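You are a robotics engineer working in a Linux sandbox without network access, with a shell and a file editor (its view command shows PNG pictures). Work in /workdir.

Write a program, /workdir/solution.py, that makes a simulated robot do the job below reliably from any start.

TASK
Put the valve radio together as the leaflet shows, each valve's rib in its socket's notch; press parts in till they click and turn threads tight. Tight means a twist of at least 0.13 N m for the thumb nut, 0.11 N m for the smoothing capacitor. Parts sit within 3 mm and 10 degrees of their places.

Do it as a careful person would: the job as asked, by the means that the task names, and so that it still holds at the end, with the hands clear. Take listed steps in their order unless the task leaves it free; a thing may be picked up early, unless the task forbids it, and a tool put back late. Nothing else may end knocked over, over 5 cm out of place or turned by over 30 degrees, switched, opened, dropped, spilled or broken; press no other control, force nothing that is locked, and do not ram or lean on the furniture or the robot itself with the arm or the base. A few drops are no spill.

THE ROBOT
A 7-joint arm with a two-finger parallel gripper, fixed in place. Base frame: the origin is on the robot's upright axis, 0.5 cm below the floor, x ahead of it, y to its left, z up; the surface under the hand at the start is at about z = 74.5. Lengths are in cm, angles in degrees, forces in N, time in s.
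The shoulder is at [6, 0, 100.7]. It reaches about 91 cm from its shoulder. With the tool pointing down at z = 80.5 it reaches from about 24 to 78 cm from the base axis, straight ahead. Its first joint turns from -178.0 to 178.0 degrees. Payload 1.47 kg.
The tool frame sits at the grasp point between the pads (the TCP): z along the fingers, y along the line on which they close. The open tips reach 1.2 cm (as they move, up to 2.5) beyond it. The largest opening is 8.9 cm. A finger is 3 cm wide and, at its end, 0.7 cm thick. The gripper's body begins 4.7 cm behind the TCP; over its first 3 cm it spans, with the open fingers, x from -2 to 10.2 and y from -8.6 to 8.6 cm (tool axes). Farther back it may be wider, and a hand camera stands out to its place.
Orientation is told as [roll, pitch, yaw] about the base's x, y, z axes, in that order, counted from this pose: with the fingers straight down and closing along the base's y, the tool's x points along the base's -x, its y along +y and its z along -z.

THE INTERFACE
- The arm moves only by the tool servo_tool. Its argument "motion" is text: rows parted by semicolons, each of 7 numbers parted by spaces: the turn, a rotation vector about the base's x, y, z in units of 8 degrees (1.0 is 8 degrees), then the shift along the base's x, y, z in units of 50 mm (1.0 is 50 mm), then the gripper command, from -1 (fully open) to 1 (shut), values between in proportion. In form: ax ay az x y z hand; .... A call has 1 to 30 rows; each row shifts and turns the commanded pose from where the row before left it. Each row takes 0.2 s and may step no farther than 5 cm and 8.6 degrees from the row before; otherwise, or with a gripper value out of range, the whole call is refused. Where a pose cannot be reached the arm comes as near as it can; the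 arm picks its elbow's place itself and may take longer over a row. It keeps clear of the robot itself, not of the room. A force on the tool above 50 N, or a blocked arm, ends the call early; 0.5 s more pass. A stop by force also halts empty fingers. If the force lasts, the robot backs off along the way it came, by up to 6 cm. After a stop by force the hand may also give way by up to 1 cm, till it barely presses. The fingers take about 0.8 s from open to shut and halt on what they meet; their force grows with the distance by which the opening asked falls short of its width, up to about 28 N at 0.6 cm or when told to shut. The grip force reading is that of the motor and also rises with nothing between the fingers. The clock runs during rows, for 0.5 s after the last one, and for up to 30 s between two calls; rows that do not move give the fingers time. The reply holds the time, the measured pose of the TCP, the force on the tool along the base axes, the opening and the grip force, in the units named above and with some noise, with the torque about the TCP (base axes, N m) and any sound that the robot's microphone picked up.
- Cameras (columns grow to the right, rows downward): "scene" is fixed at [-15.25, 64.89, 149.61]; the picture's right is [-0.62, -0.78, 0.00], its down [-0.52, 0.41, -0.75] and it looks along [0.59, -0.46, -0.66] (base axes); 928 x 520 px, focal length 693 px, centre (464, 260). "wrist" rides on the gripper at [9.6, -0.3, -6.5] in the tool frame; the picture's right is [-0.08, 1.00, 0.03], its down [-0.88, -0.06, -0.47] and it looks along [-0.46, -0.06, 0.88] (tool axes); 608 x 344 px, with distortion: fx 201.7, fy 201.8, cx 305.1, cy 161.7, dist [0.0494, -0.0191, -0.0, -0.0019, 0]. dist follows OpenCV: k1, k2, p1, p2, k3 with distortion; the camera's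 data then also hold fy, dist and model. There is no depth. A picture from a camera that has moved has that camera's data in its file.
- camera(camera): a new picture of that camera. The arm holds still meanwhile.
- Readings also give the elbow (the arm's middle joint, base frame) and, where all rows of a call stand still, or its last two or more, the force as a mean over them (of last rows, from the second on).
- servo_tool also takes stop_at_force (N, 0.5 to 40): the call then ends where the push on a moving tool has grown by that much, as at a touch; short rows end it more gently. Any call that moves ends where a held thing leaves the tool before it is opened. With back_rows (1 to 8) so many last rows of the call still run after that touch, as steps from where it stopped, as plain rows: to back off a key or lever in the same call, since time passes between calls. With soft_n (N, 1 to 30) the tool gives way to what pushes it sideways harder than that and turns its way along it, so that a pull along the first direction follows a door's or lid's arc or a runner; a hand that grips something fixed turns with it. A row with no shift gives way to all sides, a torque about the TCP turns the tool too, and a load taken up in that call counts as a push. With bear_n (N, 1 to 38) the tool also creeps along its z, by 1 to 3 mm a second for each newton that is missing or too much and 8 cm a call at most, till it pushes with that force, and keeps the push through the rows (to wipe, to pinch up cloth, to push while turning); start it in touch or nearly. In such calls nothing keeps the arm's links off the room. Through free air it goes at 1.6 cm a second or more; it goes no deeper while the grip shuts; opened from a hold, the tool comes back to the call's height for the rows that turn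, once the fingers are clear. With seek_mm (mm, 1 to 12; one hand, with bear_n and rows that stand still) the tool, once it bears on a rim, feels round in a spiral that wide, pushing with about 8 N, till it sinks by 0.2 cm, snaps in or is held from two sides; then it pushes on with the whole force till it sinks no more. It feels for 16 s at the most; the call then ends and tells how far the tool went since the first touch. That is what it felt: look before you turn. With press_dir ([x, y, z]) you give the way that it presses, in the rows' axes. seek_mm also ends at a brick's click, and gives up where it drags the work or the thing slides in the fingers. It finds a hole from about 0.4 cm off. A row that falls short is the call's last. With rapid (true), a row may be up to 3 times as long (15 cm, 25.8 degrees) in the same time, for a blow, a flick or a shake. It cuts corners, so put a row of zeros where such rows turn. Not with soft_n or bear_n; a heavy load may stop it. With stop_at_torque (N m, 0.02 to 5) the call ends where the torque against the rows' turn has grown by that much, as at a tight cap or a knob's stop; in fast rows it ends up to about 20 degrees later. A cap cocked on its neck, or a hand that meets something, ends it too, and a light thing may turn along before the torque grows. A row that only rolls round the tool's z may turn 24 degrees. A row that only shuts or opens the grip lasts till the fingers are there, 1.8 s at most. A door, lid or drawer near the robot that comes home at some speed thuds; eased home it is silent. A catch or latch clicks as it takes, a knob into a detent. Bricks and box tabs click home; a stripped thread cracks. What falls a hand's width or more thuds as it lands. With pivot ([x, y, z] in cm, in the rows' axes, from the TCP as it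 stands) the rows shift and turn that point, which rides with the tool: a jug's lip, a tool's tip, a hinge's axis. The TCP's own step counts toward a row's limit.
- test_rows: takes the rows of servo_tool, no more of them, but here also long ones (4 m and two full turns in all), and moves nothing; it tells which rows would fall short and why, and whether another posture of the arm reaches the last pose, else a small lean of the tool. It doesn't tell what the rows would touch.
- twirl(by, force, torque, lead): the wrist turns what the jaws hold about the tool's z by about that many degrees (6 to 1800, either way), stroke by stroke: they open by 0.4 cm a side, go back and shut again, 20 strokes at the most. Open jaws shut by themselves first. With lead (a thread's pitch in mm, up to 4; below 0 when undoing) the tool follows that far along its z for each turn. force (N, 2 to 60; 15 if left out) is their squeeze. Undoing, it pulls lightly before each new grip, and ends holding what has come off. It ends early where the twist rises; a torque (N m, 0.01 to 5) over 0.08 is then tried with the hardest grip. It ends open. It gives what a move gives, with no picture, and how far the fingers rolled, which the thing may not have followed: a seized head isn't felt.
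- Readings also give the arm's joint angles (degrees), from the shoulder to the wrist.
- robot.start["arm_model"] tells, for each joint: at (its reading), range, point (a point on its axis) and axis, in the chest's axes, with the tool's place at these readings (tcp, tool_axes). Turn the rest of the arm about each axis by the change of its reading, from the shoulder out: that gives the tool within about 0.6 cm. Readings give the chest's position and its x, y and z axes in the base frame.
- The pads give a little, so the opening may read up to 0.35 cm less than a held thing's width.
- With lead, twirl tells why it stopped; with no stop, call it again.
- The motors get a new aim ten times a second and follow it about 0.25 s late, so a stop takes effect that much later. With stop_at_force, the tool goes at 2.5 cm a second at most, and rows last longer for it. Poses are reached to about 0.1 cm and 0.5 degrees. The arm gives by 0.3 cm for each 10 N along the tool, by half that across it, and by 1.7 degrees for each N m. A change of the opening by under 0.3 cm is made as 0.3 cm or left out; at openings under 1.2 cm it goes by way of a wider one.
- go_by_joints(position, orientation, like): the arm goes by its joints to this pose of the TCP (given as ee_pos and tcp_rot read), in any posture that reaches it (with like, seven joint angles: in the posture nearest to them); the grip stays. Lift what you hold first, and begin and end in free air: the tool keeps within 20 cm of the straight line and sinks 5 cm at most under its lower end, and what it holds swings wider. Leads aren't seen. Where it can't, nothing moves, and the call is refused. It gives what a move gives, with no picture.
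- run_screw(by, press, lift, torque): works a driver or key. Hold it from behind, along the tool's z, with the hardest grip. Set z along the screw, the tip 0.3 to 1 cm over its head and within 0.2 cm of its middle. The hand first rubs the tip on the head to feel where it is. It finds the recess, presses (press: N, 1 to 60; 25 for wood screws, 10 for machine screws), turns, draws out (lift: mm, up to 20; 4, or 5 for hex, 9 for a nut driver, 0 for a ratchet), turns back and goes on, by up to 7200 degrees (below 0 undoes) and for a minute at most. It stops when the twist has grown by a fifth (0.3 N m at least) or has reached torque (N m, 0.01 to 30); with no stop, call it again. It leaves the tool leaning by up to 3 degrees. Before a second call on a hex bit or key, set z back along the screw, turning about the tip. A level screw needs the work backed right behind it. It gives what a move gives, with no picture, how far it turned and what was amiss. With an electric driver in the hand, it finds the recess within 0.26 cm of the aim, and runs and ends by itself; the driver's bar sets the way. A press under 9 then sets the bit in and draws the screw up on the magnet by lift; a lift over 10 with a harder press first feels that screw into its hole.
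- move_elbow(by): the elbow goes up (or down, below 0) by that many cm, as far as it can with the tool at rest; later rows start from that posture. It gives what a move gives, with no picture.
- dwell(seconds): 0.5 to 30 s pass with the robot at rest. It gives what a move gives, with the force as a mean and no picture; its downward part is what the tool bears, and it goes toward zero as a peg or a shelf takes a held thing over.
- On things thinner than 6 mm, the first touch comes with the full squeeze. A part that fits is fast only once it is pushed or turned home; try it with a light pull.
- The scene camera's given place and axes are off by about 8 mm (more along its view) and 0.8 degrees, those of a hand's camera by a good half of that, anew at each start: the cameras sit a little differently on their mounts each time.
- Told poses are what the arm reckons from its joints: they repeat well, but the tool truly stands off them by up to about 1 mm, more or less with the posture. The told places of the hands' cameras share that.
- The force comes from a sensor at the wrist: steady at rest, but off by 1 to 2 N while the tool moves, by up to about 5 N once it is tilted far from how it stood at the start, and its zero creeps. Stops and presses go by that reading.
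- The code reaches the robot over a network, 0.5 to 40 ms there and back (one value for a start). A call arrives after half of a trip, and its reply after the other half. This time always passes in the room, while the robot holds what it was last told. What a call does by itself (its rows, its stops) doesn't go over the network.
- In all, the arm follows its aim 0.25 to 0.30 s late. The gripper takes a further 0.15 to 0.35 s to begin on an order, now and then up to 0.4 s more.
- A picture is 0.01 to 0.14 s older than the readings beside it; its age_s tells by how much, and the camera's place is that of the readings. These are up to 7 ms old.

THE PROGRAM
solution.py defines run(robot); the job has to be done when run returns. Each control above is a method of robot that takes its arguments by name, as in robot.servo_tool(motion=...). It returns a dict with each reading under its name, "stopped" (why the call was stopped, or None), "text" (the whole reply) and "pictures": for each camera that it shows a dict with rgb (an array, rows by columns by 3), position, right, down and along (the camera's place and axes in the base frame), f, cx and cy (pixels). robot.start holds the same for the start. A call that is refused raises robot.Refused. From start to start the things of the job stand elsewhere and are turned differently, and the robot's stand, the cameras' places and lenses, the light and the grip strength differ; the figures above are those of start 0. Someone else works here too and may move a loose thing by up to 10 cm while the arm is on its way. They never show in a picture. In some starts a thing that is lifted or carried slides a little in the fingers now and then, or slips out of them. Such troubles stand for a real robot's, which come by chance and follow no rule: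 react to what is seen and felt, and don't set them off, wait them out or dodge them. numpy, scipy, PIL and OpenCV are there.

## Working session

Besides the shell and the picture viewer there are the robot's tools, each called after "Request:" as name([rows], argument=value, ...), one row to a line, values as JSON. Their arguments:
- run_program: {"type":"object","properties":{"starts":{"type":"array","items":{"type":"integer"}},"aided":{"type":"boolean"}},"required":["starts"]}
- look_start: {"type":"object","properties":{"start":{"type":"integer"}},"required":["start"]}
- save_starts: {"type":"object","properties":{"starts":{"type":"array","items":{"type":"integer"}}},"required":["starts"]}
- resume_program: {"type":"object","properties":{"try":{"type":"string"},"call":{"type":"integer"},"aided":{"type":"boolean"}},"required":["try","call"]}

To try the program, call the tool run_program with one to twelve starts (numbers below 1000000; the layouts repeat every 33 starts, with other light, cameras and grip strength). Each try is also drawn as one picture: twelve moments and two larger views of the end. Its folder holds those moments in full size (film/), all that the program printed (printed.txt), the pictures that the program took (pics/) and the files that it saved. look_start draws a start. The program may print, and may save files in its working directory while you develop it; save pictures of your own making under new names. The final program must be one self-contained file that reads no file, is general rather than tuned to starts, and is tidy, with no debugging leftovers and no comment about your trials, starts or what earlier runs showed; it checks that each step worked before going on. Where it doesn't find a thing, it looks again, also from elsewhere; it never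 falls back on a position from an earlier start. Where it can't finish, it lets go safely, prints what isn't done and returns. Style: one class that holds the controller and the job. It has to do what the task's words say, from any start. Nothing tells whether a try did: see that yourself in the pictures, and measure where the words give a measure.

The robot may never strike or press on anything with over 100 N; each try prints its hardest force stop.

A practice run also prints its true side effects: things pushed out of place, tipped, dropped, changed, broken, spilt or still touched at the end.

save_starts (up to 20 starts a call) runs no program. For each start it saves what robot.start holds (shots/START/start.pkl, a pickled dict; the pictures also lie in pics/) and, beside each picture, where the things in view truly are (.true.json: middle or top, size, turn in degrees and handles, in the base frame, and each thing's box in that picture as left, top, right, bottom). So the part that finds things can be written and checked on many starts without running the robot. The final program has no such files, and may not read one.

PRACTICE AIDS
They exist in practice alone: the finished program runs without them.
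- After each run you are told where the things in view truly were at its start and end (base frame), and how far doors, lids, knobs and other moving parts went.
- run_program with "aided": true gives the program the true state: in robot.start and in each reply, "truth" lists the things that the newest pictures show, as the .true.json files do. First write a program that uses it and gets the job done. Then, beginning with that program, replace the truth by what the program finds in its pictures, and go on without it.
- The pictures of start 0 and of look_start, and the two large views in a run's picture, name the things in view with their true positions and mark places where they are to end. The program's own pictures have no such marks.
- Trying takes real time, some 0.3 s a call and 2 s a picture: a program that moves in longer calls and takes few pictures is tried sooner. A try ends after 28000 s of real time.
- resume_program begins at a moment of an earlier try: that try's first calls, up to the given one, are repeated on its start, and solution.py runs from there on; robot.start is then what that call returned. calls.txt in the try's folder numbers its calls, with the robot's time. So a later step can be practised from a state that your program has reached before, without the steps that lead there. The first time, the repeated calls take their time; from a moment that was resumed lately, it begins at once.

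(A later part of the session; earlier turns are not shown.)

View /workdir/v/m.png

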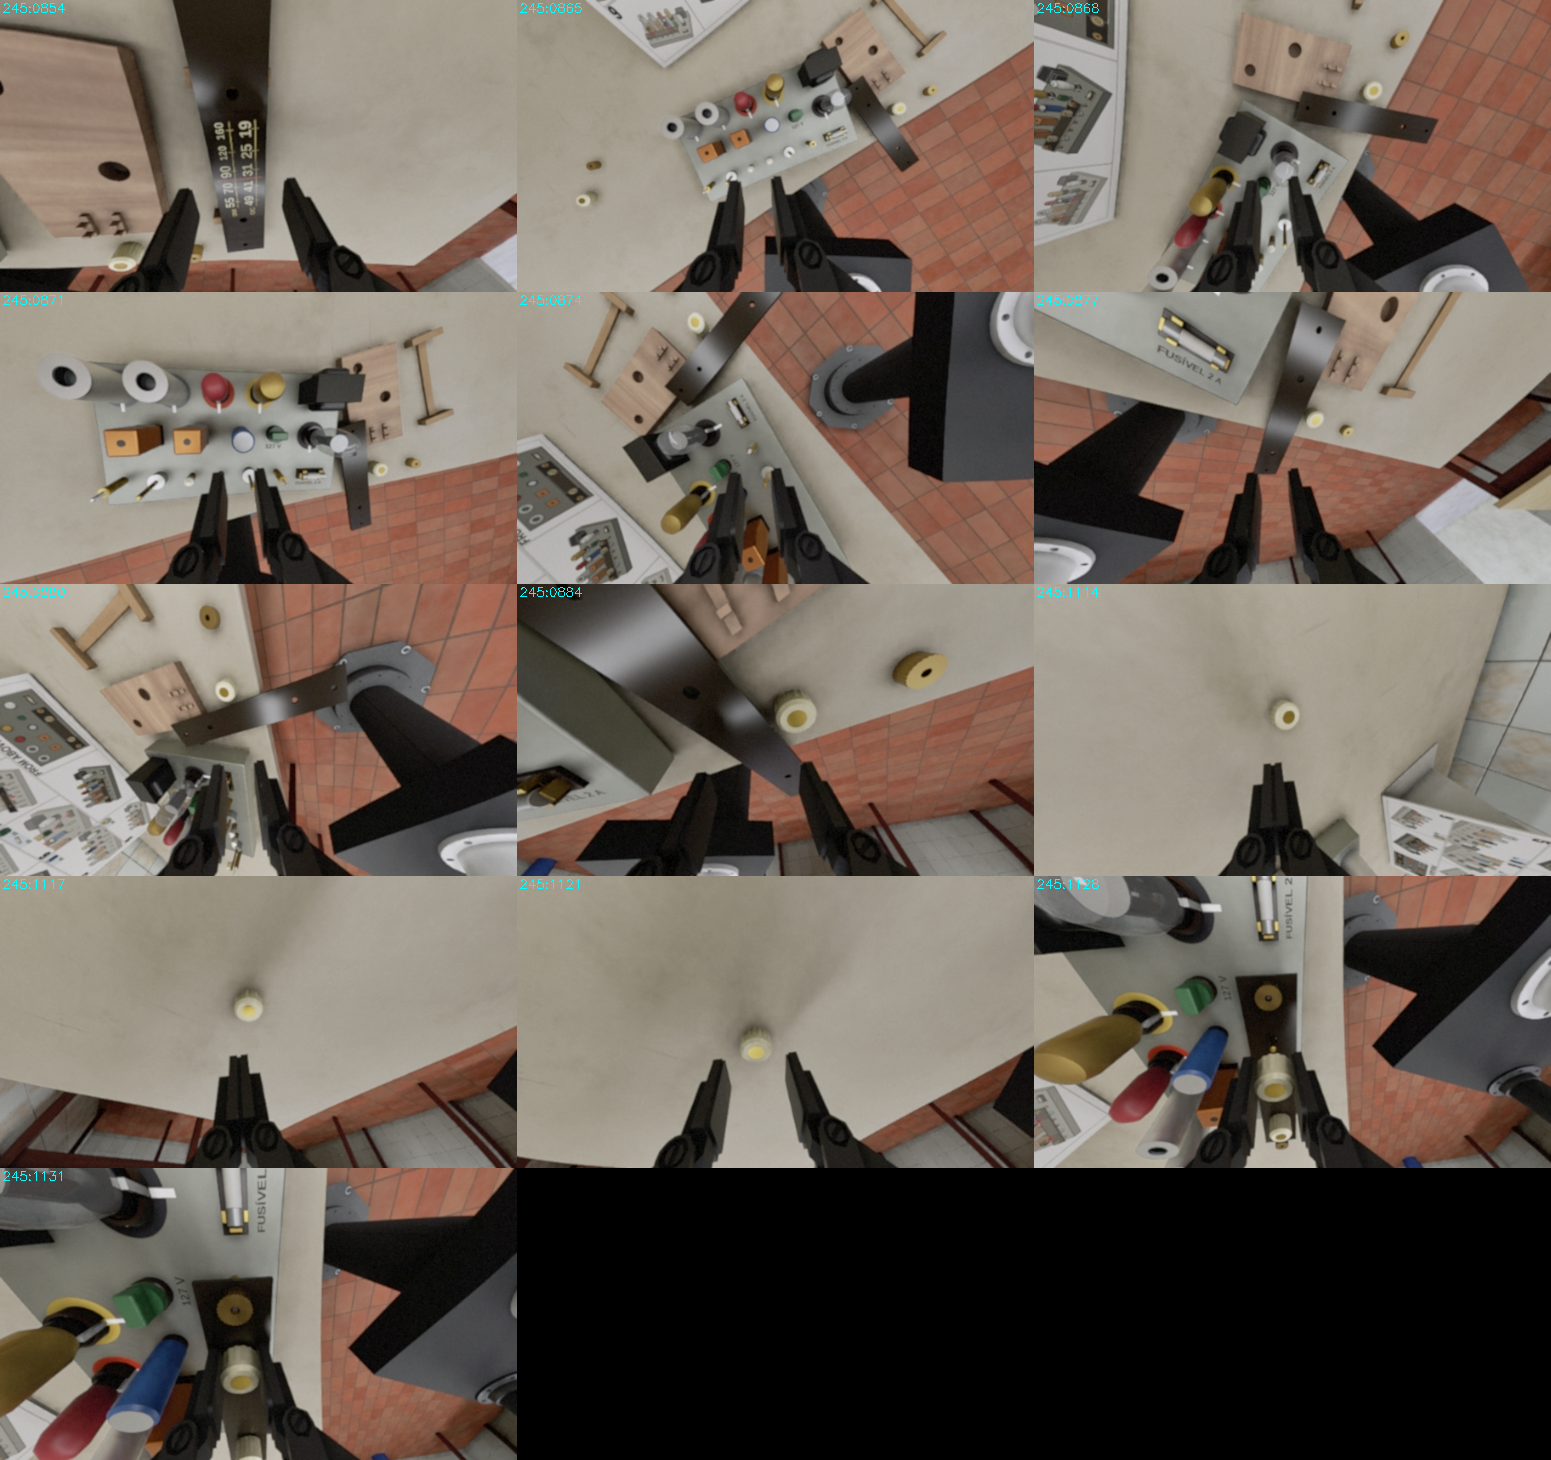

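```bash
cd /workdir && rm -rf runs/033_* && df -h . | tail -1 && wc -l src/*.py && cat src/i_handle.py
```

```text
/dev/vda        252G  7.2G   75G   9% /
    96 src/a_geometry.py
   234 src/b_models.py
   201 src/c_vision.py
   208 src/d_find.py
   122 src/e_arm.py
   317 src/f_motion.py
    84 src/g_survey.py
   210 src/h_parts.py
   388 src/i_handle.py
   289 src/y_job.py
    55 src/z_dev.py
  2204 total
    def rib_scores(self, valve, picture):
        """For each turn of a valve by 3 degrees: how clearly a picture shows a white rib between
        dark flanks there. It is -1 for the sides that the picture doesn't show."""
        marks = [turn(Z, angle)[:3, 1] * -radius + z * Z for z in (1.3, 1.55, 1.8)
                 for angle, radius in ((0, 1.5), (-30, 1.2), (30, 1.2))]
        points = np.array([apply(valve.pose @ spin @ grow(self.scale), marks)
                           for spin in turn(Z, np.arange(0, 360, 3))])
        colours, shown = sample(picture, picture.image, points)
        white, left, right = colours.min(2).reshape(-1, 3, 3).mean(1).T
        seen = apply(inv(picture.pose), points[:, 0])
        outward = unit((points[:, 0] - valve.pose[:3, 3]) * (1, 1, 0))
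        sight = unit(picture.pose[:3, 3] - points[:, 0])
        shown = shown.all(1) & (cast(self.around(picture, valve), seen)[0] > 1) & (lean(sight) > 17)
        shown &= np.sum(outward * unit(sight * (1, 1, 0)), 1) > 0.72
        scores = ndimage.gaussian_filter1d(white, 1, mode="wrap") / (np.maximum(left, right) + 15)
        return np.where(shown, scores, -1)

    def find_rib(self, valve):
        """Turns a standing valve's pose to match its rib; tells whether any side showed the rib."""
        scores = np.max([self.rib_scores(valve, picture) for picture in valve.pictures], 0)
        bearings = heading(-valve.pose[:3, 1]) + np.arange(0, 360, 3)
        while scores.max() < 1.8 and scores.min() < 0:
            bearing = bearings[ndimage.gaussian_filter1d(1.0 * (scores < 0), 7, mode="wrap").argmax()]
            picture = self.look_at(valve.pose[:3, 3] + 2 * Z, 16, bearing, 38)
            tried = np.where(np.abs(wrap(bearings - bearing)) < 25, 0, -1)
            scores = np.max([scores, tried, self.rib_scores(valve, picture)], 0)
        log("rib", scores.max(), (scores > 0).mean())  #dev
        valve.pose = valve.pose @ turn(Z, 3 * scores.argmax())
        return scores.max() > 1.45

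    def read_dial(self, dial):
        """Turns the dial's pose to match its print, whose red pointer is left of the middle."""
        tries = [self.refine(Record(kind="dial", pose=dial.pose @ shift(x * X)), dial.pictures)
                 for x in (-1, 0, 1)]
        dial.pose = best_graded(tries).pose
        grid = level_grid((0, 0), 1.8, 0.05, 0.5)
        face = plan_view(dial.pictures, [picture.image for picture in dial.pictures],
                         apply(dial.pose, grid * self.scale))[0].mean(0)
        red = -ndimage.gaussian_filter1d(face[:, 0] - face[:, 1], 3, order=2)
        pointer = grid[0, red.argmax(), 0]
        log("pointer", pointer, red.max(), [round(float(t.grade), 2) for t in tries])  #dev
        if not 0.45 < abs(pointer) < 1.15:
            raise RuntimeError("the dial's pointer was not seen")
        dial.pose = dial.pose @ turn(Z, 180 * (pointer > 0))
        if abs(dial.pose[2, 3] - self.table - REST_TOP) < 0.5:
            self.forget(*self.loose("rest"))
            self.things.append(Record(kind="rest", pose=shift(-REST_TOP * Z) @ dial.pose))

    def loose(self, kind):
        parts = [thing for thing in self.things if thing.kind == kind and not hasattr(thing, "seat")]
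        return sorted(parts, key=lambda p: (lean(p.pose[:3, 2]) > 20, distance(p.pose, self.tool)))

    def forget(self, *gone):
        self.things = [thing for thing in self.things if not any(thing is other for other in gone)]

    def look_round(self, middle):
        """Takes stock anew near a point, where something is not as it was."""
        middle = np.r_[middle[:2], self.table]
        along = heading(self.chassis.pose[:3, 0])
        pictures = self.looks((middle + 7 * turn(Z, bearing)[:3, 0], 26, bearing, 8)
                              for bearing in along + np.array([30, 150, 270]))
        for thing in [thing for kind in set(KIT) for thing in self.loose(kind)]:
            if norm(self.middle(thing) - middle) < 18:
                seen = self.refine(thing, pictures, (4, 3, 2))
                if seen.views > 1 and seen.grade < 0.15:
                    log("forget", thing.kind, seen.grade)  #dev
                    self.forget(thing)
        self.take_stock(pictures, middle, 24)

    def locate(self, kind):
        """A loose part of a kind, freshly seen from near by; it is searched for if it has gone."""
        for offset in (-11, 11, -5):
            if not self.loose(kind):
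                self.survey(offset)
            for part in self.loose(kind)[:1]:
                found = self.close_look(part)
                if found:
                    self.things.append(found)
                    return found
                self.look_round(self.middle(part))
        raise LookupError(f"the {kind} was not found")

    def move_chassis(self, pose):
        self.chassis.pose = pose
        for thing in self.things:
            if hasattr(thing, "seat"):
                thing.pose = pose @ thing.seat

    def fix_chassis(self, pictures, reaches=(6, 3, 2)):
        """Corrects the chassis's pose by pictures; tells whether they show it about there."""
        seen = self.refine(self.chassis, pictures, reaches, (1, 1, 0.01, 0.01, 0.01, 2))
        log("chassis", seen.grade, seen.support, (seen.pose - self.chassis.pose)[:2, 3], turn_between(self.chassis.pose, seen.pose)[2]); keep_fit("chassis", seen)  #dev
        if seen.support > 0.45:
            self.move_chassis(seen.pose)
        return seen.support > 0.45

    def check_chassis(self):
        """Looks whether the chassis is where it was, and finds it anew if it isn't."""
        middle = self.middle(self.chassis)
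        if not self.fix_chassis([self.look_at(middle, 30)]):
            pictures = [self.look_at(middle, 40, bearing, 15) for bearing in (0, 120, 240)]
            score, pose = spot_chassis(pictures, self.shoulder, self.table, self.palette)
            if score > 0.35:
                self.move_chassis(pose)
                self.fix_chassis([self.develop(picture) for picture in pictures], (6, 4, 3, 2))

    # ---- choosing grips

    def grips(self, width, height, spin, slant=0.0, bite=0.0, aside=0.0, costs=0.0):
        """Poses of the tool in a part's frame. The pads pinch it at a height on its axis, with a
        bite beyond that point; the tool is spun round the axis and slants away from it."""
        back = np.multiply.outer(tip(width * self.scale) - bite, Z)
        poses = (turn(Z, spin) @ shift(np.multiply.outer(height, self.scale * Z)) @ turn(Y, slant)
                 @ DOWN @ shift(np.multiply.outer(aside, X) - back))
        return Record(width=width * self.scale, poses=poses, costs=costs + np.zeros(len(poses)))

    def top_grips(self, part):
        """The grips that suit mounting a part. A valve's rib is to face the camera."""
        form = HANDLING[part.kind]
        if part.kind == "fuse":
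            return self.end_grips(part, (0,), (0.1, -0.1), (0,))
        if part.kind == "dial":
            spin, bite, aside = combos((0, 180), (0, -0.45), range(-9, 10, 3))
            return self.grips(form.width, form.tips, spin, 0, bite, aside, abs(aside) - 6 * bite)
        if part.kind in VALVES:
            spin = np.arange(40.0, 141, 10)
            return self.grips(form.width, form.tips, spin, costs=((spin - 90) / 60) ** 2)
        width = 1.12 if part.kind == "plug" else form.width
        return self.grips(width, form.tips, np.arange(0.0, 360, form.repeat))

    def end_grips(self, part, slants, bites, asides):
        """The grips that take a lying part by its two ends."""
        spin, slant, bite, aside = combos((0, 180), slants, bites, asides)
        costs = 4 * (bite.max() - bite) + 2 * aside ** 2
        grips = self.grips(MODELS[part.kind].length, 0, spin, slant, bite, aside, costs)
        level = shift(self.middle(part)) @ turn(Z, heading(part.pose[:3, 2]) + 90)
        grips.poses = inv(part.pose) @ level @ grips.poses
        return grips

    def side_grips(self, part, slants, shares=(0,)):
        """The grips that take a part as it rests, at these slants to its axis, and by these
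        shares of its length off the usual place."""
        form, lying = HANDLING[part.kind], 20 < lean(part.pose[:3, 2]) < 160
        rolls = (0, -8, 8, -16, 16, -22, 22) if lying else range(0, 360, 15)
        if part.kind == "can":
            rolls = (0,) if lying else range(0, 360, 90)
        roll, slant, flip, share, bite, aside = combos(
            rolls, slants, (-1, 1), shares, (0.3, 0.5, 0.75, 1.0, 1.3), np.arange(-3, 4) * 0.4)
        spin = lying * heading(part.pose[2, :2]) + roll + 90 * (1 - flip)
        height = form.side + share * MODELS[part.kind].length
        costs = 1.5 / np.minimum(bite, 1.5 - abs(aside)) + aside ** 4
        costs += lying * (roll / 12) ** 2 + 5 * abs(share)
        return self.grips(form.width, height, spin, slant * flip, bite, aside, costs)

    def handle_grips(self, width, spins):
        """The grips on the plug's handle that just keep clear of its disc."""
        spin, slant, aside = combos(spins, range(-56, 57, 8), np.arange(-0.6, 0.65, 0.05))
        sine, cosine = np.sin(np.radians(slant)), np.cos(np.radians(slant))
        bite = (0.9 * self.scale - 1.5 * np.abs(sine) + aside * sine) / cosine
        costs = np.where(bite > -0.55, np.exp(-2 * bite) + np.abs(aside), np.inf)
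        return self.grips(width, 2.8, spin, slant, bite, aside, costs)

    def seats(self, kind, place):
        """The poses that a part may have in its place on the chassis."""
        poses = (self.chassis.pose @ shift(np.multiply(place, self.scale))
                 @ turn(Z, np.arange(0, 360, HANDLING[kind].repeat)))
        costs = np.zeros(len(poses))
        if kind == "fuse":
            way, roll = combos((0, 1), range(-32, 33, 4))
            poses = poses[way.astype(int)] @ turn(Z, 90) @ turn(X, 90) @ turn(Z, roll)
            costs = np.abs(roll) / 10
        return Record(poses=poses, costs=costs, floor=0.0, room=-0.1)

    def free_spots(self, part, stance):
        """Poses in which a part rests, tilted as in a stance, on open table within easy reach."""
        spots = self.plan[::5, ::5].reshape(-1, 3)
        reach = norm((spots - self.shoulder)[:, :2])
        keep = (self.from_edge(spots) > 6) & (reach > 32) & (reach < 66)
        keep &= self.grounds(spots[None])[0][2][0]
        spots, reach = spots[keep], reach[keep]
        room = self.room(spots[:, None] + 1.5 * Z, 0.0, [part], 99)
        sheet = box_gap(apply(inv(self.sheet), spots + 10 * Z), (23, 33, 0))
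        faults = [(8 - room) / 2, (np.abs(reach - 48) - 8) / 6, (12 - self.from_edge(spots)) / 5,
                  (18 - sheet) / 5]
        costs = norm(spots - self.middle(part)) / 30 + np.maximum(faults, 0).sum(0)
        costs[room < 3.5] = np.inf
        at, angle = combos(np.argsort(costs)[:80], range(0, 360, 20)).astype(int)
        stance = shift(-stance[:3, 3]) @ stance
        points = apply(stance, MODELS[part.kind].points * self.scale)
        rest = shift([*-points.mean(0)[:2], -points[:, 2].min()]) @ stance
        return Record(poses=shift(spots[at]) @ turn(Z, angle) @ rest, costs=costs[at],
                      floor=0.0, room=0.35)

    def rightings(self, part):
        """Grips and goals, the best first, that stand a part up where it is easily taken."""
        tilt = lean(part.pose[:3, 2])
        if part.kind == "plug":
            block = self.loose("block")[0]
            place = np.multiply((*BLOCK_HOLES["plug"], BLOCK_TOP - 0.85), self.scale)
            hole = Record(poses=block.pose @ shift(place) @ turn(Z, np.arange(0, 360, 10)),
                          costs=np.zeros(36), floor=BLOCK_TOP * self.scale, room=0.0)
            yield self.handle_grips(1.12, (0, 180)), hole
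            if tilt < 60:
                yield self.handle_grips(2.15, (90, 270)), hole
            for way in (-34, 34):
                yield self.side_grips(part, range(55, 100, 7)), self.free_spots(part, turn(X, way))
        elif tilt > 150:
            yield self.side_grips(part, range(115, 151, 7)), self.free_spots(part, turn(X, 90))
            yield self.side_grips(part, range(135, 171, 7)), self.free_spots(part, turn(X, 110))
        elif part.kind not in ("fuse", "dial"):
            ways = [(0, 7, 15, 30, 45), (0, 0.2)] if tilt < 20 else [range(30, 66, 7)]
            yield self.side_grips(part, *ways), self.free_spots(part, np.eye(4))
            if part.kind in ("nut", "knob"):
                tipped = turned(part.pose, unit(np.cross(part.pose[:3, 2], Z)), tilt - 34)
                yield self.side_grips(part, range(50, 86, 7)), self.free_spots(part, tipped)

    def plan_detour(self, part, margins):
        """A plan for standing a part up, or else for laying it where that can be done."""
        spots, open_ = self.free_spots(part, part.pose), part.kind == "fuse"
        for grips, goals in self.rightings(part):
            plan = self.plan_transfer(part, grips, goals, margins)
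            if plan:
                return plan
            costs = self.grip_costs(part, grips, goals)
            if costs.min() < np.inf and not np.any(open_):
                poses = spots.poses @ grips.poses[costs.argmin()]
                joints, reached = inverse(self.arm, poses @ shift(-4 * Z))
                open_ = reached & (strain(joints) < 0.5) & (self.arm_room(joints) > 3)
                open_ &= self.hand_room(poses, grips.width + 2, [part], 9) > 1.5
        spots.costs += np.where(open_, 0, 20)
        choices = [self.side_grips(part, range(50, 141, 10))]
        if abs(part.pose[2, 2]) < 0.3:
            asides = np.linspace(-1, 1, 9) * {"nut": 1.8, "knob": 1.8, "fuse": 1.4}.get(part.kind, 1)
            choices.append(self.end_grips(part, range(-60, 61, 10), (0, 0.3, 0.7, 1), asides))
        if self.setbacks or margins != MARGINS[0]:
            choices.append(self.side_grips(part, range(0, 181, 15), (0, -0.3, -0.15, 0.15)))
        plans = (self.plan_transfer(part, grips, spots, margins) for grips in choices)
        return next(filter(None, plans), None)

    def grip_costs(self, part, grips, goals):
        """The grips' costs, by how the tool leans and clears the ground at the part and the goals."""
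        open_, shut = (hand_balls(grips.width + margin, self.eye[:3, 3]) for margin in (1.4, 0))
        balls, costs = np.concatenate([open_, shut - (0, 0, 0, 0.1)]), grips.costs
        balls[balls[:, 3] > 1.2, 3] += 0.3
        for pose, floor in ((part.pose, 0.12), (goals.poses[0], goals.floor + 0.05)):
            tools = pose @ grips.poses
            lowest = (tools[:, 2, :3] @ balls[:, :3].T + tools[:, 2, 3:] - balls[:, 3]).min(1)
            tilt = lean(-tools[:, :3, 2])
            costs = np.where((lowest > self.table + floor) & (tilt < 72), costs + (tilt / 55) ** 2, np.inf)
        return costs

    def grip_room(self, part, width, poses):
        """The room for the open hand at poses round a part, and on its way there."""
        return np.min([self.hand_room(way, width, [part], 9)
                       for way in (poses, poses @ shift(-3 * Z))], 0)

    def plan_transfer(self, part, grips, goals, margins, most_roll=180.0):
        """A grip with which the part can be taken from where it is and left at one of the goals."""
        best, costs = None, self.grip_costs(part, grips, goals)
        cradled = part.kind == "fuse" and part.pose[2, 3] > self.table + BLOCK_TOP
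        spare, least = margins[0], min(margins[1], -0.1 if cradled else 1)
        taking, leaving = (functools.partial(self.grip_room, part, grips.width + margin)
                           for margin in (spare, 0.9))
        for _ in range(10):
            take = self.choose(part.pose @ grips.poses, costs, taking, least, least + 1, 4)
            if take is None or (best and take.cost > best.cost - 0.5):
                break
            grip = grips.poses[take.index]
            leave = self.choose(goals.poses @ grip, goals.costs, leaving, goals.room, 1.5, 4,
                                most_roll)
            if leave and (best is None or take.cost + leave.cost < best.cost):
                best = Record(take=take, leave=leave, cost=take.cost + leave.cost, grip=grip,
                              width=grips.width, spare=spare, floor=goals.floor,
                              goal=goals.poses[leave.index])
            costs[norm(turn_between(grip, grips.poses)) < 7] = np.inf
        if best: log("plan", part.kind, best.cost, "lean", lean(-best.take.pose[:3, 2]), lean(-best.leave.pose[:3, 2]), "to", best.goal[:3, 3], lean(best.goal[:3, 2]))  #dev
        return best

    # ---- taking and putting down

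    def open_to(self, width):
        self.held, self.width = None, min(width, WIDEST)
        self.stay()

    def rise(self, height):
        self.glide(shift(height * Z) @ self.aim, step=1.5)

    def feel_to(self, goal, force, step=0.12):
        """Moves slowly towards a pose till something is touched; gives the way that is left."""
        self.run_rows(self.rows_through([goal], step), stop_at_force=force)
        return distance(goal, self.tool)

    def lower_to(self, goal, force, beyond=0.4):
        """Lowers the tool till it touches; gives how far above a pose that is."""
        self.feel_to(shift((self.felt_offset - beyond) * Z) @ goal, force)
        return (self.tool - goal)[2, 3] - self.felt_offset

    def take(self, part, plan):
        """Grips a part and lifts it, after a last look to see that it is still there."""
        self.open_to(plan.width + plan.spare)
        points = apply(inv(plan.grip), MODELS[part.kind].points * self.scale)
        depth = tip(self.width) - points[np.abs(points[:, 0]) < 2, 2].min(initial=0.4)
        back = shift(-np.clip(depth + 1.0, 3, 5) * Z)
        self.travel(plan.take.pose @ back, plan.take.joints)
        self.stay()
        picture = self.snap()
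        seen = self.refine(part, [picture], (5, 3, 2), (0.3, 0.3, 0.01, 0.01, 0.01, 2))
        sight = unit(self.middle(part) - picture.pose[:3, 3])
        aside = norm(np.cross(self.middle(seen) - self.middle(part), sight))
        log("last look", seen.grade, (self.middle(seen) - self.middle(part))[:2]); keep_fit("last", seen)  #dev
        ray = apply(inv(picture.pose), [self.middle(part)])
        hidden = cast(self.around(picture, part)[:-1], ray)[0][0] < 1
        seen_through = part.kind in ("clear", "shield") and abs(sight[:2] @ part.pose[:2, 2]) > 0.7
        amiss = seen.grade < 0.15 / (1 + self.setbacks) or aside > 0.5
        if amiss and not hidden and not seen_through:
            raise RuntimeError(f"the {part.kind} has been moved")
        if self.feel_to(plan.take.pose, 6.0, 0.4) > 0.35:
            raise RuntimeError(f"the fingers met something beside the {part.kind}")
        self.stay(jaw=1.0)
        if self.state["opening"] < 0.6:
            self.blanks.append(self.middle(part))
        self.held, part.grip, part.width = part, inv(self.tool) @ part.pose, plan.width
        part.grip[1, 3] = inv(plan.grip)[1, 3]
        part.way_back = Record(goal=part.pose, leave=plan.take, floor=0.0)
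        self.lift_off()
        self.check_grip()

    def lift_off(self):
        """Lifts the load. From near the table's edge it is brought inwards as it rises."""
        start = shift(1.2 * Z) @ self.aim
        out, bearing, up = combos((0, 3, 6, 9), range(0, 360, 20), (1.8, 4, 6))
        goals = shift(out[:, None] * turn(Z, bearing)[:, :3, 0] + up[:, None] * Z) @ start
        risk = np.maximum(10 - self.from_edge((goals @ self.held.grip)[:, :3, 3]), 0)
        for at in np.argsort(risk + out / 3 + up / 2):
            way = np.linspace(start, goals[at], 9)
            joints, reached = inverse(self.arm, way, self.joints)
            room = self.body_room(way, joints, 9)
            need = np.minimum(room[0] - 0.05 + distance(way, start) / 5, 1.0)
            if not out[at] or np.all(reached & (room > need)):
                log("lift", out[at], up[at], risk[0], risk[at])  #dev
                return self.glide(start, goals[at], step=1.5)

    def check_grip(self):
        if abs(self.state["opening"] + 0.1 - self.held.width) > 0.4:
            raise RuntimeError(f"the {self.held.kind} is not in the fingers as it should be")

    def see_grip(self, picture):
        """Corrects by a picture how the held part sits in the fingers, in which it may have slid."""
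        part, pads = self.held, self.tool @ shift(1.5 * Z)
        part.pose = self.tool @ part.grip
        firm, slid = (self.refine(part, [picture], reaches, np.multiply((1, 0.02, 1, 0.2, 12, 0.2), play), pads)
                      for reaches, play in (((3, 2), 0.03), ((16, 10, 5, 3, 2), 0.4)))
        log("in hand", part.kind, firm.support, slid.support, (inv(self.tool) @ slid.pose - part.grip)[:3, 3], turn_between(part.grip, inv(self.tool) @ slid.pose)); keep_fit("hand", slid)  #dev
        clear = slid.support > max(1.5 * firm.support, 0.45) and part.kind != "fuse"
        if clear and distance(slid.pose, part.pose) > 0.3:
            log("SLID")  #dev
            part.pose = slid.pose
        if part.kind in VALVES:
            kind, part.kind = part.kind, "rib"
            seen = self.refine(part, [picture], (7, 5, 3, 2), (0.01,) * 5 + (12,), part.pose)
            log("rib turn", seen.support, turn_between(part.pose, seen.pose)); keep_fit("rib", seen)  #dev
            part.kind, part.pose = kind, seen.pose
        part.grip = inv(self.tool) @ part.pose

    def let_go(self, part, margin):
        self.open_to(part.width + margin)
        self.glide(self.aim @ shift(-4.5 * Z), step=1.5)

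    def put_down(self, part, plan, height=7.0):
        """Leaves the held part at the plan's goal, on the table or in the block's hole."""
        goal = plan.goal @ inv(part.grip)
        self.travel(shift(height * Z) @ goal, plan.leave.joints)
        self.check_grip()
        if self.feel_to(shift(1.4 * Z) @ goal, 5, 0.45) > 1.2:
            self.lost = plan.goal[:3, 3]
            raise RuntimeError(f"something is in the way of the {part.kind}")
        left = self.lower_to(goal, 2.5, 0.7)
        for offset in (0.12, -0.12, 0.24, -0.24, 0.36, -0.36) * bool(plan.floor):
            log("hole", left)  #dev
            if left < 0.45:
                break
            aim = shift(offset * plan.goal[:3, 0]) @ goal
            self.glide(shift(0.4 * Z) @ self.aim, shift((left + 0.4) * Z) @ aim, step=0.3)
            left = self.lower_to(aim, 2.5)
        log("put down", left)  #dev
        part.pose = self.tool @ part.grip
        self.let_go(part, 1.4)
```

```bash
cd /workdir && cat src/y_job.py src/z_dev.py
```

```text
    # ---- mounting

    def make_ready(self, kind, place):
        """A part of a kind and a plan for mounting it; if need be it is stood up or moved first."""
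        for detours in range(6):
            if kind == "plug":
                self.locate("block")
            part, seats = self.locate(kind), self.seats(kind, place)
            seats.room -= 0.2 * max(detours - 1, 0)
            ready = kind == "fuse" or lean(part.pose[:3, 2]) < 20
            ready = kind == "dial" or (ready and not self.on_deck(self.middle(part)))
            if kind == "fuse":
                level = turn(Z, heading(part.pose[:3, 2]) + 90) @ turn(X, 90)
                part.pose = shift(self.middle(part)) @ level
            elif kind == "dial":
                self.read_dial(part)
            elif kind in VALVES and ready:
                ready = self.find_rib(part)
            keep_state(self, "s%04d" % _N[0])  #dev
            for margins in MARGINS:
                if margins != MARGINS[0]: log("MARGINS", margins)  #dev
                plan = ready and self.plan_transfer(part, self.top_grips(part), seats, margins,
                                                    40 if kind in TIGHT else 180)
                if plan:
                    return part, plan
                plan = self.plan_detour(part, margins)
                if plan:
                    break
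            else:
                raise RuntimeError(f"there is no way to grip the {kind}")
            self.take(part, plan)
            self.put_down(part, plan)
        raise RuntimeError(f"the {kind} does not stay as it is put")

    def lead_in(self, part, seat):
        """Lowers the held part into its seat; if it rests on the rim, feels round and tries anew."""
        form = HANDLING[part.kind]
        for twist in (0, 0, 5, -5):
            goal = seat @ turn(Z, twist * (part.kind in VALVES))
            over = shift((form.entry + 1.5) * Z)
            self.glide(over @ self.chassis.pose @ goal @ inv(part.grip), step=1.0)
            self.stay()
            self.check_grip()
            picture = self.snap()
            self.see_grip(picture)
            if not self.fix_chassis([picture]) and not self.setbacks:
                raise RuntimeError("the chassis is not where it was")
            home = self.chassis.pose @ goal @ inv(part.grip)
            self.glide(shift(-0.7 * Z) @ over @ home, step=0.4)
            left = self.lower_to(home, 4)
            log("LEFT", part.kind, left, "of", form.entry); self.snap()  #dev
            if form.firm < left < form.entry + 0.6 and part.kind != "fuse":
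                self.stay(3, bear_n=9, seek_mm=3)
                left = (self.tool - home)[2, 3]
                log("after seek", (self.tool - home)[:3, 3])  #dev
            self.check_grip()
            if left < form.firm or self.clicked:
                return
            self.rise(1.0)
        raise RuntimeError(f"the {part.kind} does not go into its seat")

    @property
    def clicked(self):
        return "snap" in self.sounds or "click" in self.sounds

    def press(self, forces):
        """Bears down harder and harder, while keeping the push straight, till there is a click."""
        start, moved = self.tool, np.zeros(3)
        for force in forces:
            if self.clicked or (start - self.tool)[2, 3] > 0.9:
                break
            step = ((start - self.tool)[:3, 3] + 0.015 * np.array(self.state["force"])) * (1, 1, 0)
            moved += step
            if force <= 38:
                self.run_rows([np.r_[0, 0, 0, step]] + [np.zeros(6)] * 3, bear_n=force)
            else:
                step[2] = -0.03 * np.clip(force - self.state["force"][2], 0, 8)
                self.run_rows([np.r_[0, 0, 0, step / 3]] * 3)
            log("after bear", force, (self.tool - start)[:3, 3], np.array(self.state["force"]))  #dev
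        self.run_rows([np.r_[0, 0, 0, -moved / 4]] * 4, bear_n=1.5)

    def work_in(self, fuse):
        """Rubs a fuse that has not clicked along its length, off the end stop that it may lie on."""
        axis = fuse.pose[:3, 2] * np.copysign(1, fuse.pose[:3, 2] @ self.state["force"])
        for way in (0.7, -1.5):
            if not self.clicked:
                log("WORK IN", way)  #dev
                self.run_rows([np.zeros(6)] * 3 + [np.r_[0, 0, 0, way * axis / 9]] * 9, bear_n=10)
                self.press((24, 31, 38))

    def push_on(self, part, forces):
        """Presses on a part with the shut fingers; gives how far above its place it then is."""
        top = apply(part.pose, MODELS[part.kind].points * self.scale)[:, 2].max()
        ends = apply(self.tool, [(x, 0, tip(0)) for x in (-1.4, 1.4)])
        on_corner = np.ptp(ends[:, 2]) > 0.2 and part.kind not in (*VALVES, "fuse")
        end = ends[ends[:, 2].argmin()] if on_corner else ends.mean(0)
        goal = shift(np.r_[self.middle(part)[:2], top] - end) @ self.tool
        self.glide(shift(2.5 * Z) @ goal, step=1.5)
        self.open_to(0.0)
        self.glide(shift(1.2 * Z) @ goal, step=1.0)
        left = self.lower_to(goal, 3)
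        log("top at", left)  #dev
        if forces and -0.3 < left < HANDLING[part.kind].firm + 0.2:
            self.press(forces)
            if part.kind == "fuse":
                self.work_in(part)
            left = (self.tool - goal)[2, 3]
        self.rise(3)
        return left

    def screw(self, part):
        """Turns a part till it is tight, in strokes that keep the hand's camera and the forearm
        away from the shoulder, and the finger tips off what is under the part."""
        level = (part.pose @ inv(part.grip))[2, 3] + max(self.felt_offset, 0) + 0.2
        for _ in range(22):
            if abs(self.joints[2] + 8) > 16:
                self.command("move_elbow", by=10)
            back = np.clip(self.joints[6] + 100, 100, 180)
            self.run_rows([np.r_[back * Z, (level - self.tool[2, 3]) * Z] / 9] * 9)
            stopped = self.command("twirl", by=165, force=20, lead=1.2,
                                   torque=TIGHT[part.kind] + 0.05)
            if "twist" in str(stopped):
                return True
        return False

    def reach_round(self, part):
        """Brings the open fingers round a part in its seat."""
        self.open_to(part.width + 0.9)
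        if distance(self.tool, part.hold.pose) > 0.5:
            self.travel(part.hold.pose @ shift(-4.5 * Z), part.hold.joints)
            self.feel_to(part.hold.pose, 6, 0.4)

    def pull_on(self, part):
        """Grips a mounted part again and tries it with a light pull; if it is loose, keeps it."""
        self.reach_round(part)
        self.held = part
        self.stay()
        self.check_grip()
        if self.feel_to(shift(1.5 * Z) @ self.aim, 4) < 0.9:
            del part.seat
            self.rise(HANDLING[part.kind].entry)
            raise RuntimeError(f"the {part.kind} is not fast")
        self.glide(part.hold.pose, step=0.2)
        self.let_go(part, 0.9)

    def dropped_in(self, part, seat):
        """Whether a part has slipped out of the fingers straight into its seat."""
        home = self.chassis.pose @ seat
        self.stay(3)
        if self.state["opening"] > 0.6 or norm((self.tool - home)[:2, 3]) > 4:
            return False
        self.get_clear()
        part.pose = shift(0.3 * Z) @ home
        seen = self.refine(part, self.close_views(part), spread=(0.3, 0.3, 0.5, 4, 4, 4))
        log("DROPPED IN", seen.grade, (seen.pose - home)[:3, 3]); keep_fit("in", seen)  #dev
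        return seen.grade > 0.4 and norm((seen.pose - home)[:2, 3]) < 0.35

    def insert(self, kind, place):
        """Brings a part into its seat, and presses it in or starts its thread."""
        part, plan = self.make_ready(kind, place)
        seat = inv(self.chassis.pose) @ plan.goal
        self.take(part, plan)
        self.sounds = ""
        try:
            self.travel(shift((HANDLING[kind].entry + 2.5) * Z) @ plan.leave.pose, plan.leave.joints)
            self.lead_in(part, seat)
        except RuntimeError:
            if not self.dropped_in(part, seat):
                raise
            self.things.append(part)
            self.lost = None
        part.seat, part.place, part.hold = seat, place, plan.leave
        part.pose = self.chassis.pose @ seat
        if self.held:
            if kind in TIGHT:
                self.run_rows([np.r_[15 * Z, 0, 0, 0]] * 6, bear_n=3)
                self.run_rows([np.r_[-15 * Z, 0, 0, 0]] * 11, bear_n=5, stop_at_torque=0.12)
            elif kind not in ("fuse", "dial"):
                self.press((8, 16) if kind == "shield" else (8, 16, 24))
            part.hold = Record(pose=self.tool, joints=self.joints)
        return part

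    def mount(self, kind, place):
        """Does one step of the leaflet, or what is left of it, and feels whether the part is home."""
        placed = [thing for thing in self.things
                  if hasattr(thing, "seat") and (thing.kind, thing.place) == (kind, place)]
        part = placed[0] if placed else self.insert(kind, place)
        self.reach_round(part)
        tight = kind in TIGHT and self.screw(part)
        self.let_go(part, 0.9)
        forces = (8, 16, 24, 31, 38, 38, 44) * (kind in CLICKING and not self.clicked)
        left = self.push_on(part, forces)
        if forces and left < -0.3:  # the fingers may have slid off it
            left = self.push_on(part, ())
        log("DONE", kind, tight or self.clicked, left)  #dev
        if left < -0.3:
            self.forget(part)
            self.lost = self.middle(part)
            raise RuntimeError(f"the {kind} is not in its place")
        if kind in TIGHT and left > 0.1 and self.setbacks < 2:
            raise RuntimeError(f"the {kind} is not yet down")
        fast = self.clicked if kind in CLICKING else tight or kind not in TIGHT
        if kind == "fuse" and not fast:
            del part.seat
            raise RuntimeError("the fuse does not click in")
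        if not fast or left > (0.45 if self.clicked else 0.28):
            self.pull_on(part)
            self.doubts.append(f"the {kind} holds, but may not be fully home")
        elif self.clicked:
            self.felt_offset += 0.3 * min(left, 0.2)
        for rest in self.loose("rest") * (kind == "dial"):
            rest = self.close_look(rest, False) or rest
            self.things.append(rest)

    # ---- setbacks and the whole job

    def get_clear(self):
        """Frees the hand after a step has gone wrong; a loose part that it holds is put back."""
        self.stay(3)
        if self.held and self.state["opening"] < 0.6:
            self.lost = self.tool[:3, 3]
            self.forget(self.held)
            self.open_to(2.0)
        elif hasattr(self.held, "seat"):
            self.open_to(self.held.width + 0.9)
        if fold(self.joints[None])[0] > 177:
            self.command("move_elbow", by=5)
        for by in (3, -1):
            if "robot" not in str(self.run_rows(self.rows_through([shift(4 * Z) @ self.tool], 1))):
                break
            self.command("move_elbow", by=by)  # the arm is too near its own body
        if self.held:
            self.held.width = self.state["opening"] + 0.1
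            self.put_down(self.held, self.held.way_back, 2.5)

    def recover(self):
        self.failures.append(self.bound_for)
        self.get_clear()
        if not self.unknown_height:
            self.check_chassis()
        if self.lost is not None:
            middle, self.lost = self.lost, None
            self.look_round(middle)

    def attempt(self, step, *arguments):
        """Does a step; after a setback, looks what is amiss and tries again."""
        self.failures = []
        for self.setbacks in itertools.count():
            try:
                if self.setbacks:
                    self.recover()
                return step(*arguments)
            except RuntimeError as trouble:
                import traceback; log("TROUBLE", trouble, [(f.name, f.lineno) for f in traceback.extract_tb(trouble.__traceback__)][1:])  #dev
                keep_state(self, "t%04d" % _N[0])  #dev
                if self.setbacks >= 6:
                    raise
                continue  #dev
                print(f"Trying again, as {trouble}.")

    def withdraw(self):
        """Sets down whatever is still held, and lifts the hand away from the work."""
        try:
            self.get_clear()
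        except RuntimeError:
            if self.held:
                self.feel_to(shift((self.table - self.tool[2, 3]) * Z) @ self.tool, 3, 0.4)
                self.open_to(self.held.width + 1.4)
        self.run_rows(self.rows_through([self.raised(self.tool, 20)], 1.5))

    def build(self):
        steps = list(STEPS)
        try:
            self.attempt(self.find_chassis)
            self.attempt(self.survey)
            self.unknown_height = 0.0
            while steps:
                self.attempt(self.mount, *steps[0])
                del steps[0]
        except (RuntimeError, LookupError) as trouble:
            import traceback; log("GIVE UP", traceback.format_exc())  #dev
            print(f"Stopped, as {trouble}. Not done:", ", ".join(kind for kind, _ in steps))
        for doubt in self.doubts:
            print(f"Not certain: {doubt}.")
        self.withdraw()


def run(robot):
    RadioBuilder(robot).build()
import pickle as _pk, time as _tm
_T0 = _tm.time(); _LOG = [None]; _B = [None]; _N = [0]
np.set_printoptions(precision=2, suppress=True, linewidth=200)
def log(*a):
    if _LOG[0] is None: print(*[round(float(x), 2) if isinstance(x, (float, np.floating)) else x for x in a]); return
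    print("[%d %.0f/%.0f]" % (_N[0], _B[0].state["t"], _tm.time() - _T0), *[round(float(x), 2) if isinstance(x, (float, np.floating)) else x for x in a], file=_LOG[0], flush=True)
def keep(name, pictures):
    if _LOG[0]: _pk.dump([Record(rgb=p.rgb, told=p.told, hand=p.hand) for p in pictures], open(name + ".pkl", "wb"))
def keep_state(b, name="state"):
    class P(_pk.Pickler):
        def reducer_override(s, o):
            if isinstance(o, Record) and hasattr(o, "kind"): return Record, (), {k: v for k, v in o.__dict__.items() if k not in ("fit", "pictures")}
            return NotImplemented
    if _LOG[0]:
        with open(name + ".pkl", "wb") as f: P(f).dump({k: v for k, v in b.__dict__.items() if k not in ("robot", "chart", "overview")})
class _Spy:
    def __init__(s, r): s._r = r; s.start = r.start; s.Refused = r.Refused
    def __getattr__(s, n):
        def call(**k):
            _N[0] += 1
            try: r = getattr(s._r, n)(**k)
            except s.Refused as e:
                _N[0] -= 1; log("REFUSED", n, _B[0].joints, np.array(k.get("like", 0)), str(e)[:60]); raise
            if "ee_pos" in r:
                extra = {a: b for a, b in r.items() if a not in _PLAIN and b is not None and not a.startswith(("stopped in", "stops so"))}
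                opts = {a: b for a, b in k.items() if a not in ("motion", "position", "orientation", "like", "stop_at_force")}
                if "by as much as was asked" in str(extra.get("stopped")): del extra["stopped"]
                if extra or opts:
                    log("  >", n[:5], opts, "z %.2f F" % r["ee_pos"][2], np.round(r["force"], 1), "T", np.round(r["torque"], 2), "open %.2f" % r["opening"], extra)
                print(_N[0], n, k, "\n", r["text"], file=_TXT[0], flush=True)
            if n == "camera":
                w = r["pictures"][k["camera"]]; _pk.dump(dict(rgb=w["rgb"], told=_B[0].camera_pose(w), opening=_B[0].state["opening"], things=[Record(kind=t.kind, pose=t.pose) for t in _B[0].things], held=_B[0].held and (_B[0].held.kind, _B[0].held.grip)), open("p%04d.pkl" % _N[0], "wb"))
            if "truth" in r: _TRUTH[0] = r["truth"]; print(_N[0], r["truth"], file=_TXT[1], flush=True)
            return r
        return call
def run(robot):
    _LOG[0] = open("log.txt", "w"); _TXT[:] = open("replies.txt", "w"), open("truth.txt", "w"); _B[0] = b = RadioBuilder(_Spy(robot))
    try: b.build()
    except Exception:
        import traceback; log("CRASH", traceback.format_exc()); print("CRASH")
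    log("end"); print("real %.0f cpu %.0f" % (_tm.time() - _T0, _tm.process_time()))
def keep_look(b, guess, pictures, c):
    log("look", guess.kind, [(round(float(getattr(c, "score", -1)), 2), round(float(c.grade), 2), int(lean(c.pose[:3, 2])))], b.middle(c), c.pose[2, :3] if guess.kind == "plug" else "")
    keep_fit("look", c)
_TXT = []; _TRUTH = [None]
_PLAIN = ("t", "ee_pos", "tcp_rot", "force", "torque", "opening", "grasp_force", "joint angles", "elbow", "chest position", "chest axes", "text", "pictures", "truth", "joints allow a turn about the tool's z of", "mean force")
def _gam(im, g=0.7): return (255*(np.clip(im, 0, 255)/255.)**g).astype(np.uint8)
def keep_fit(name, seen):
    if not _LOG[0] or not hasattr(seen, "fit") or not seen.fit.views: return
    p, e = seen.fit.views[0]; px = project(p.lens, apply(inv(p.pose) @ seen.pose @ grow(_B[0].scale), e.points))
    c = (px.min(0) + px.max(0)) / 2; h = max((px.max(0) - px.min(0)).max() / 2 + 14, 25); sc = 150 / h
    M = np.array([[sc, 0, 150 - c[0] * sc], [0, sc, 150 - c[1] * sc]]); im = cv2.warpAffine(_gam(p.image), M, (300, 300), flags=cv2.INTER_CUBIC)
    for a, b, w, n in zip(px, e.found, e.weight, e.across):
        cv2.circle(im, tuple(np.round((M @ [*a, 1]) * 4).astype(int)), 3, (0, 255, 0) if w > 0.3 and abs((a - b) @ n) < 1 else (255, 0, 255), -1, cv2.LINE_AA, 2)
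    cv2.imwrite("f%04d_%s_%s.jpg" % (_N[0], name, seen.kind), im[..., ::-1])
```

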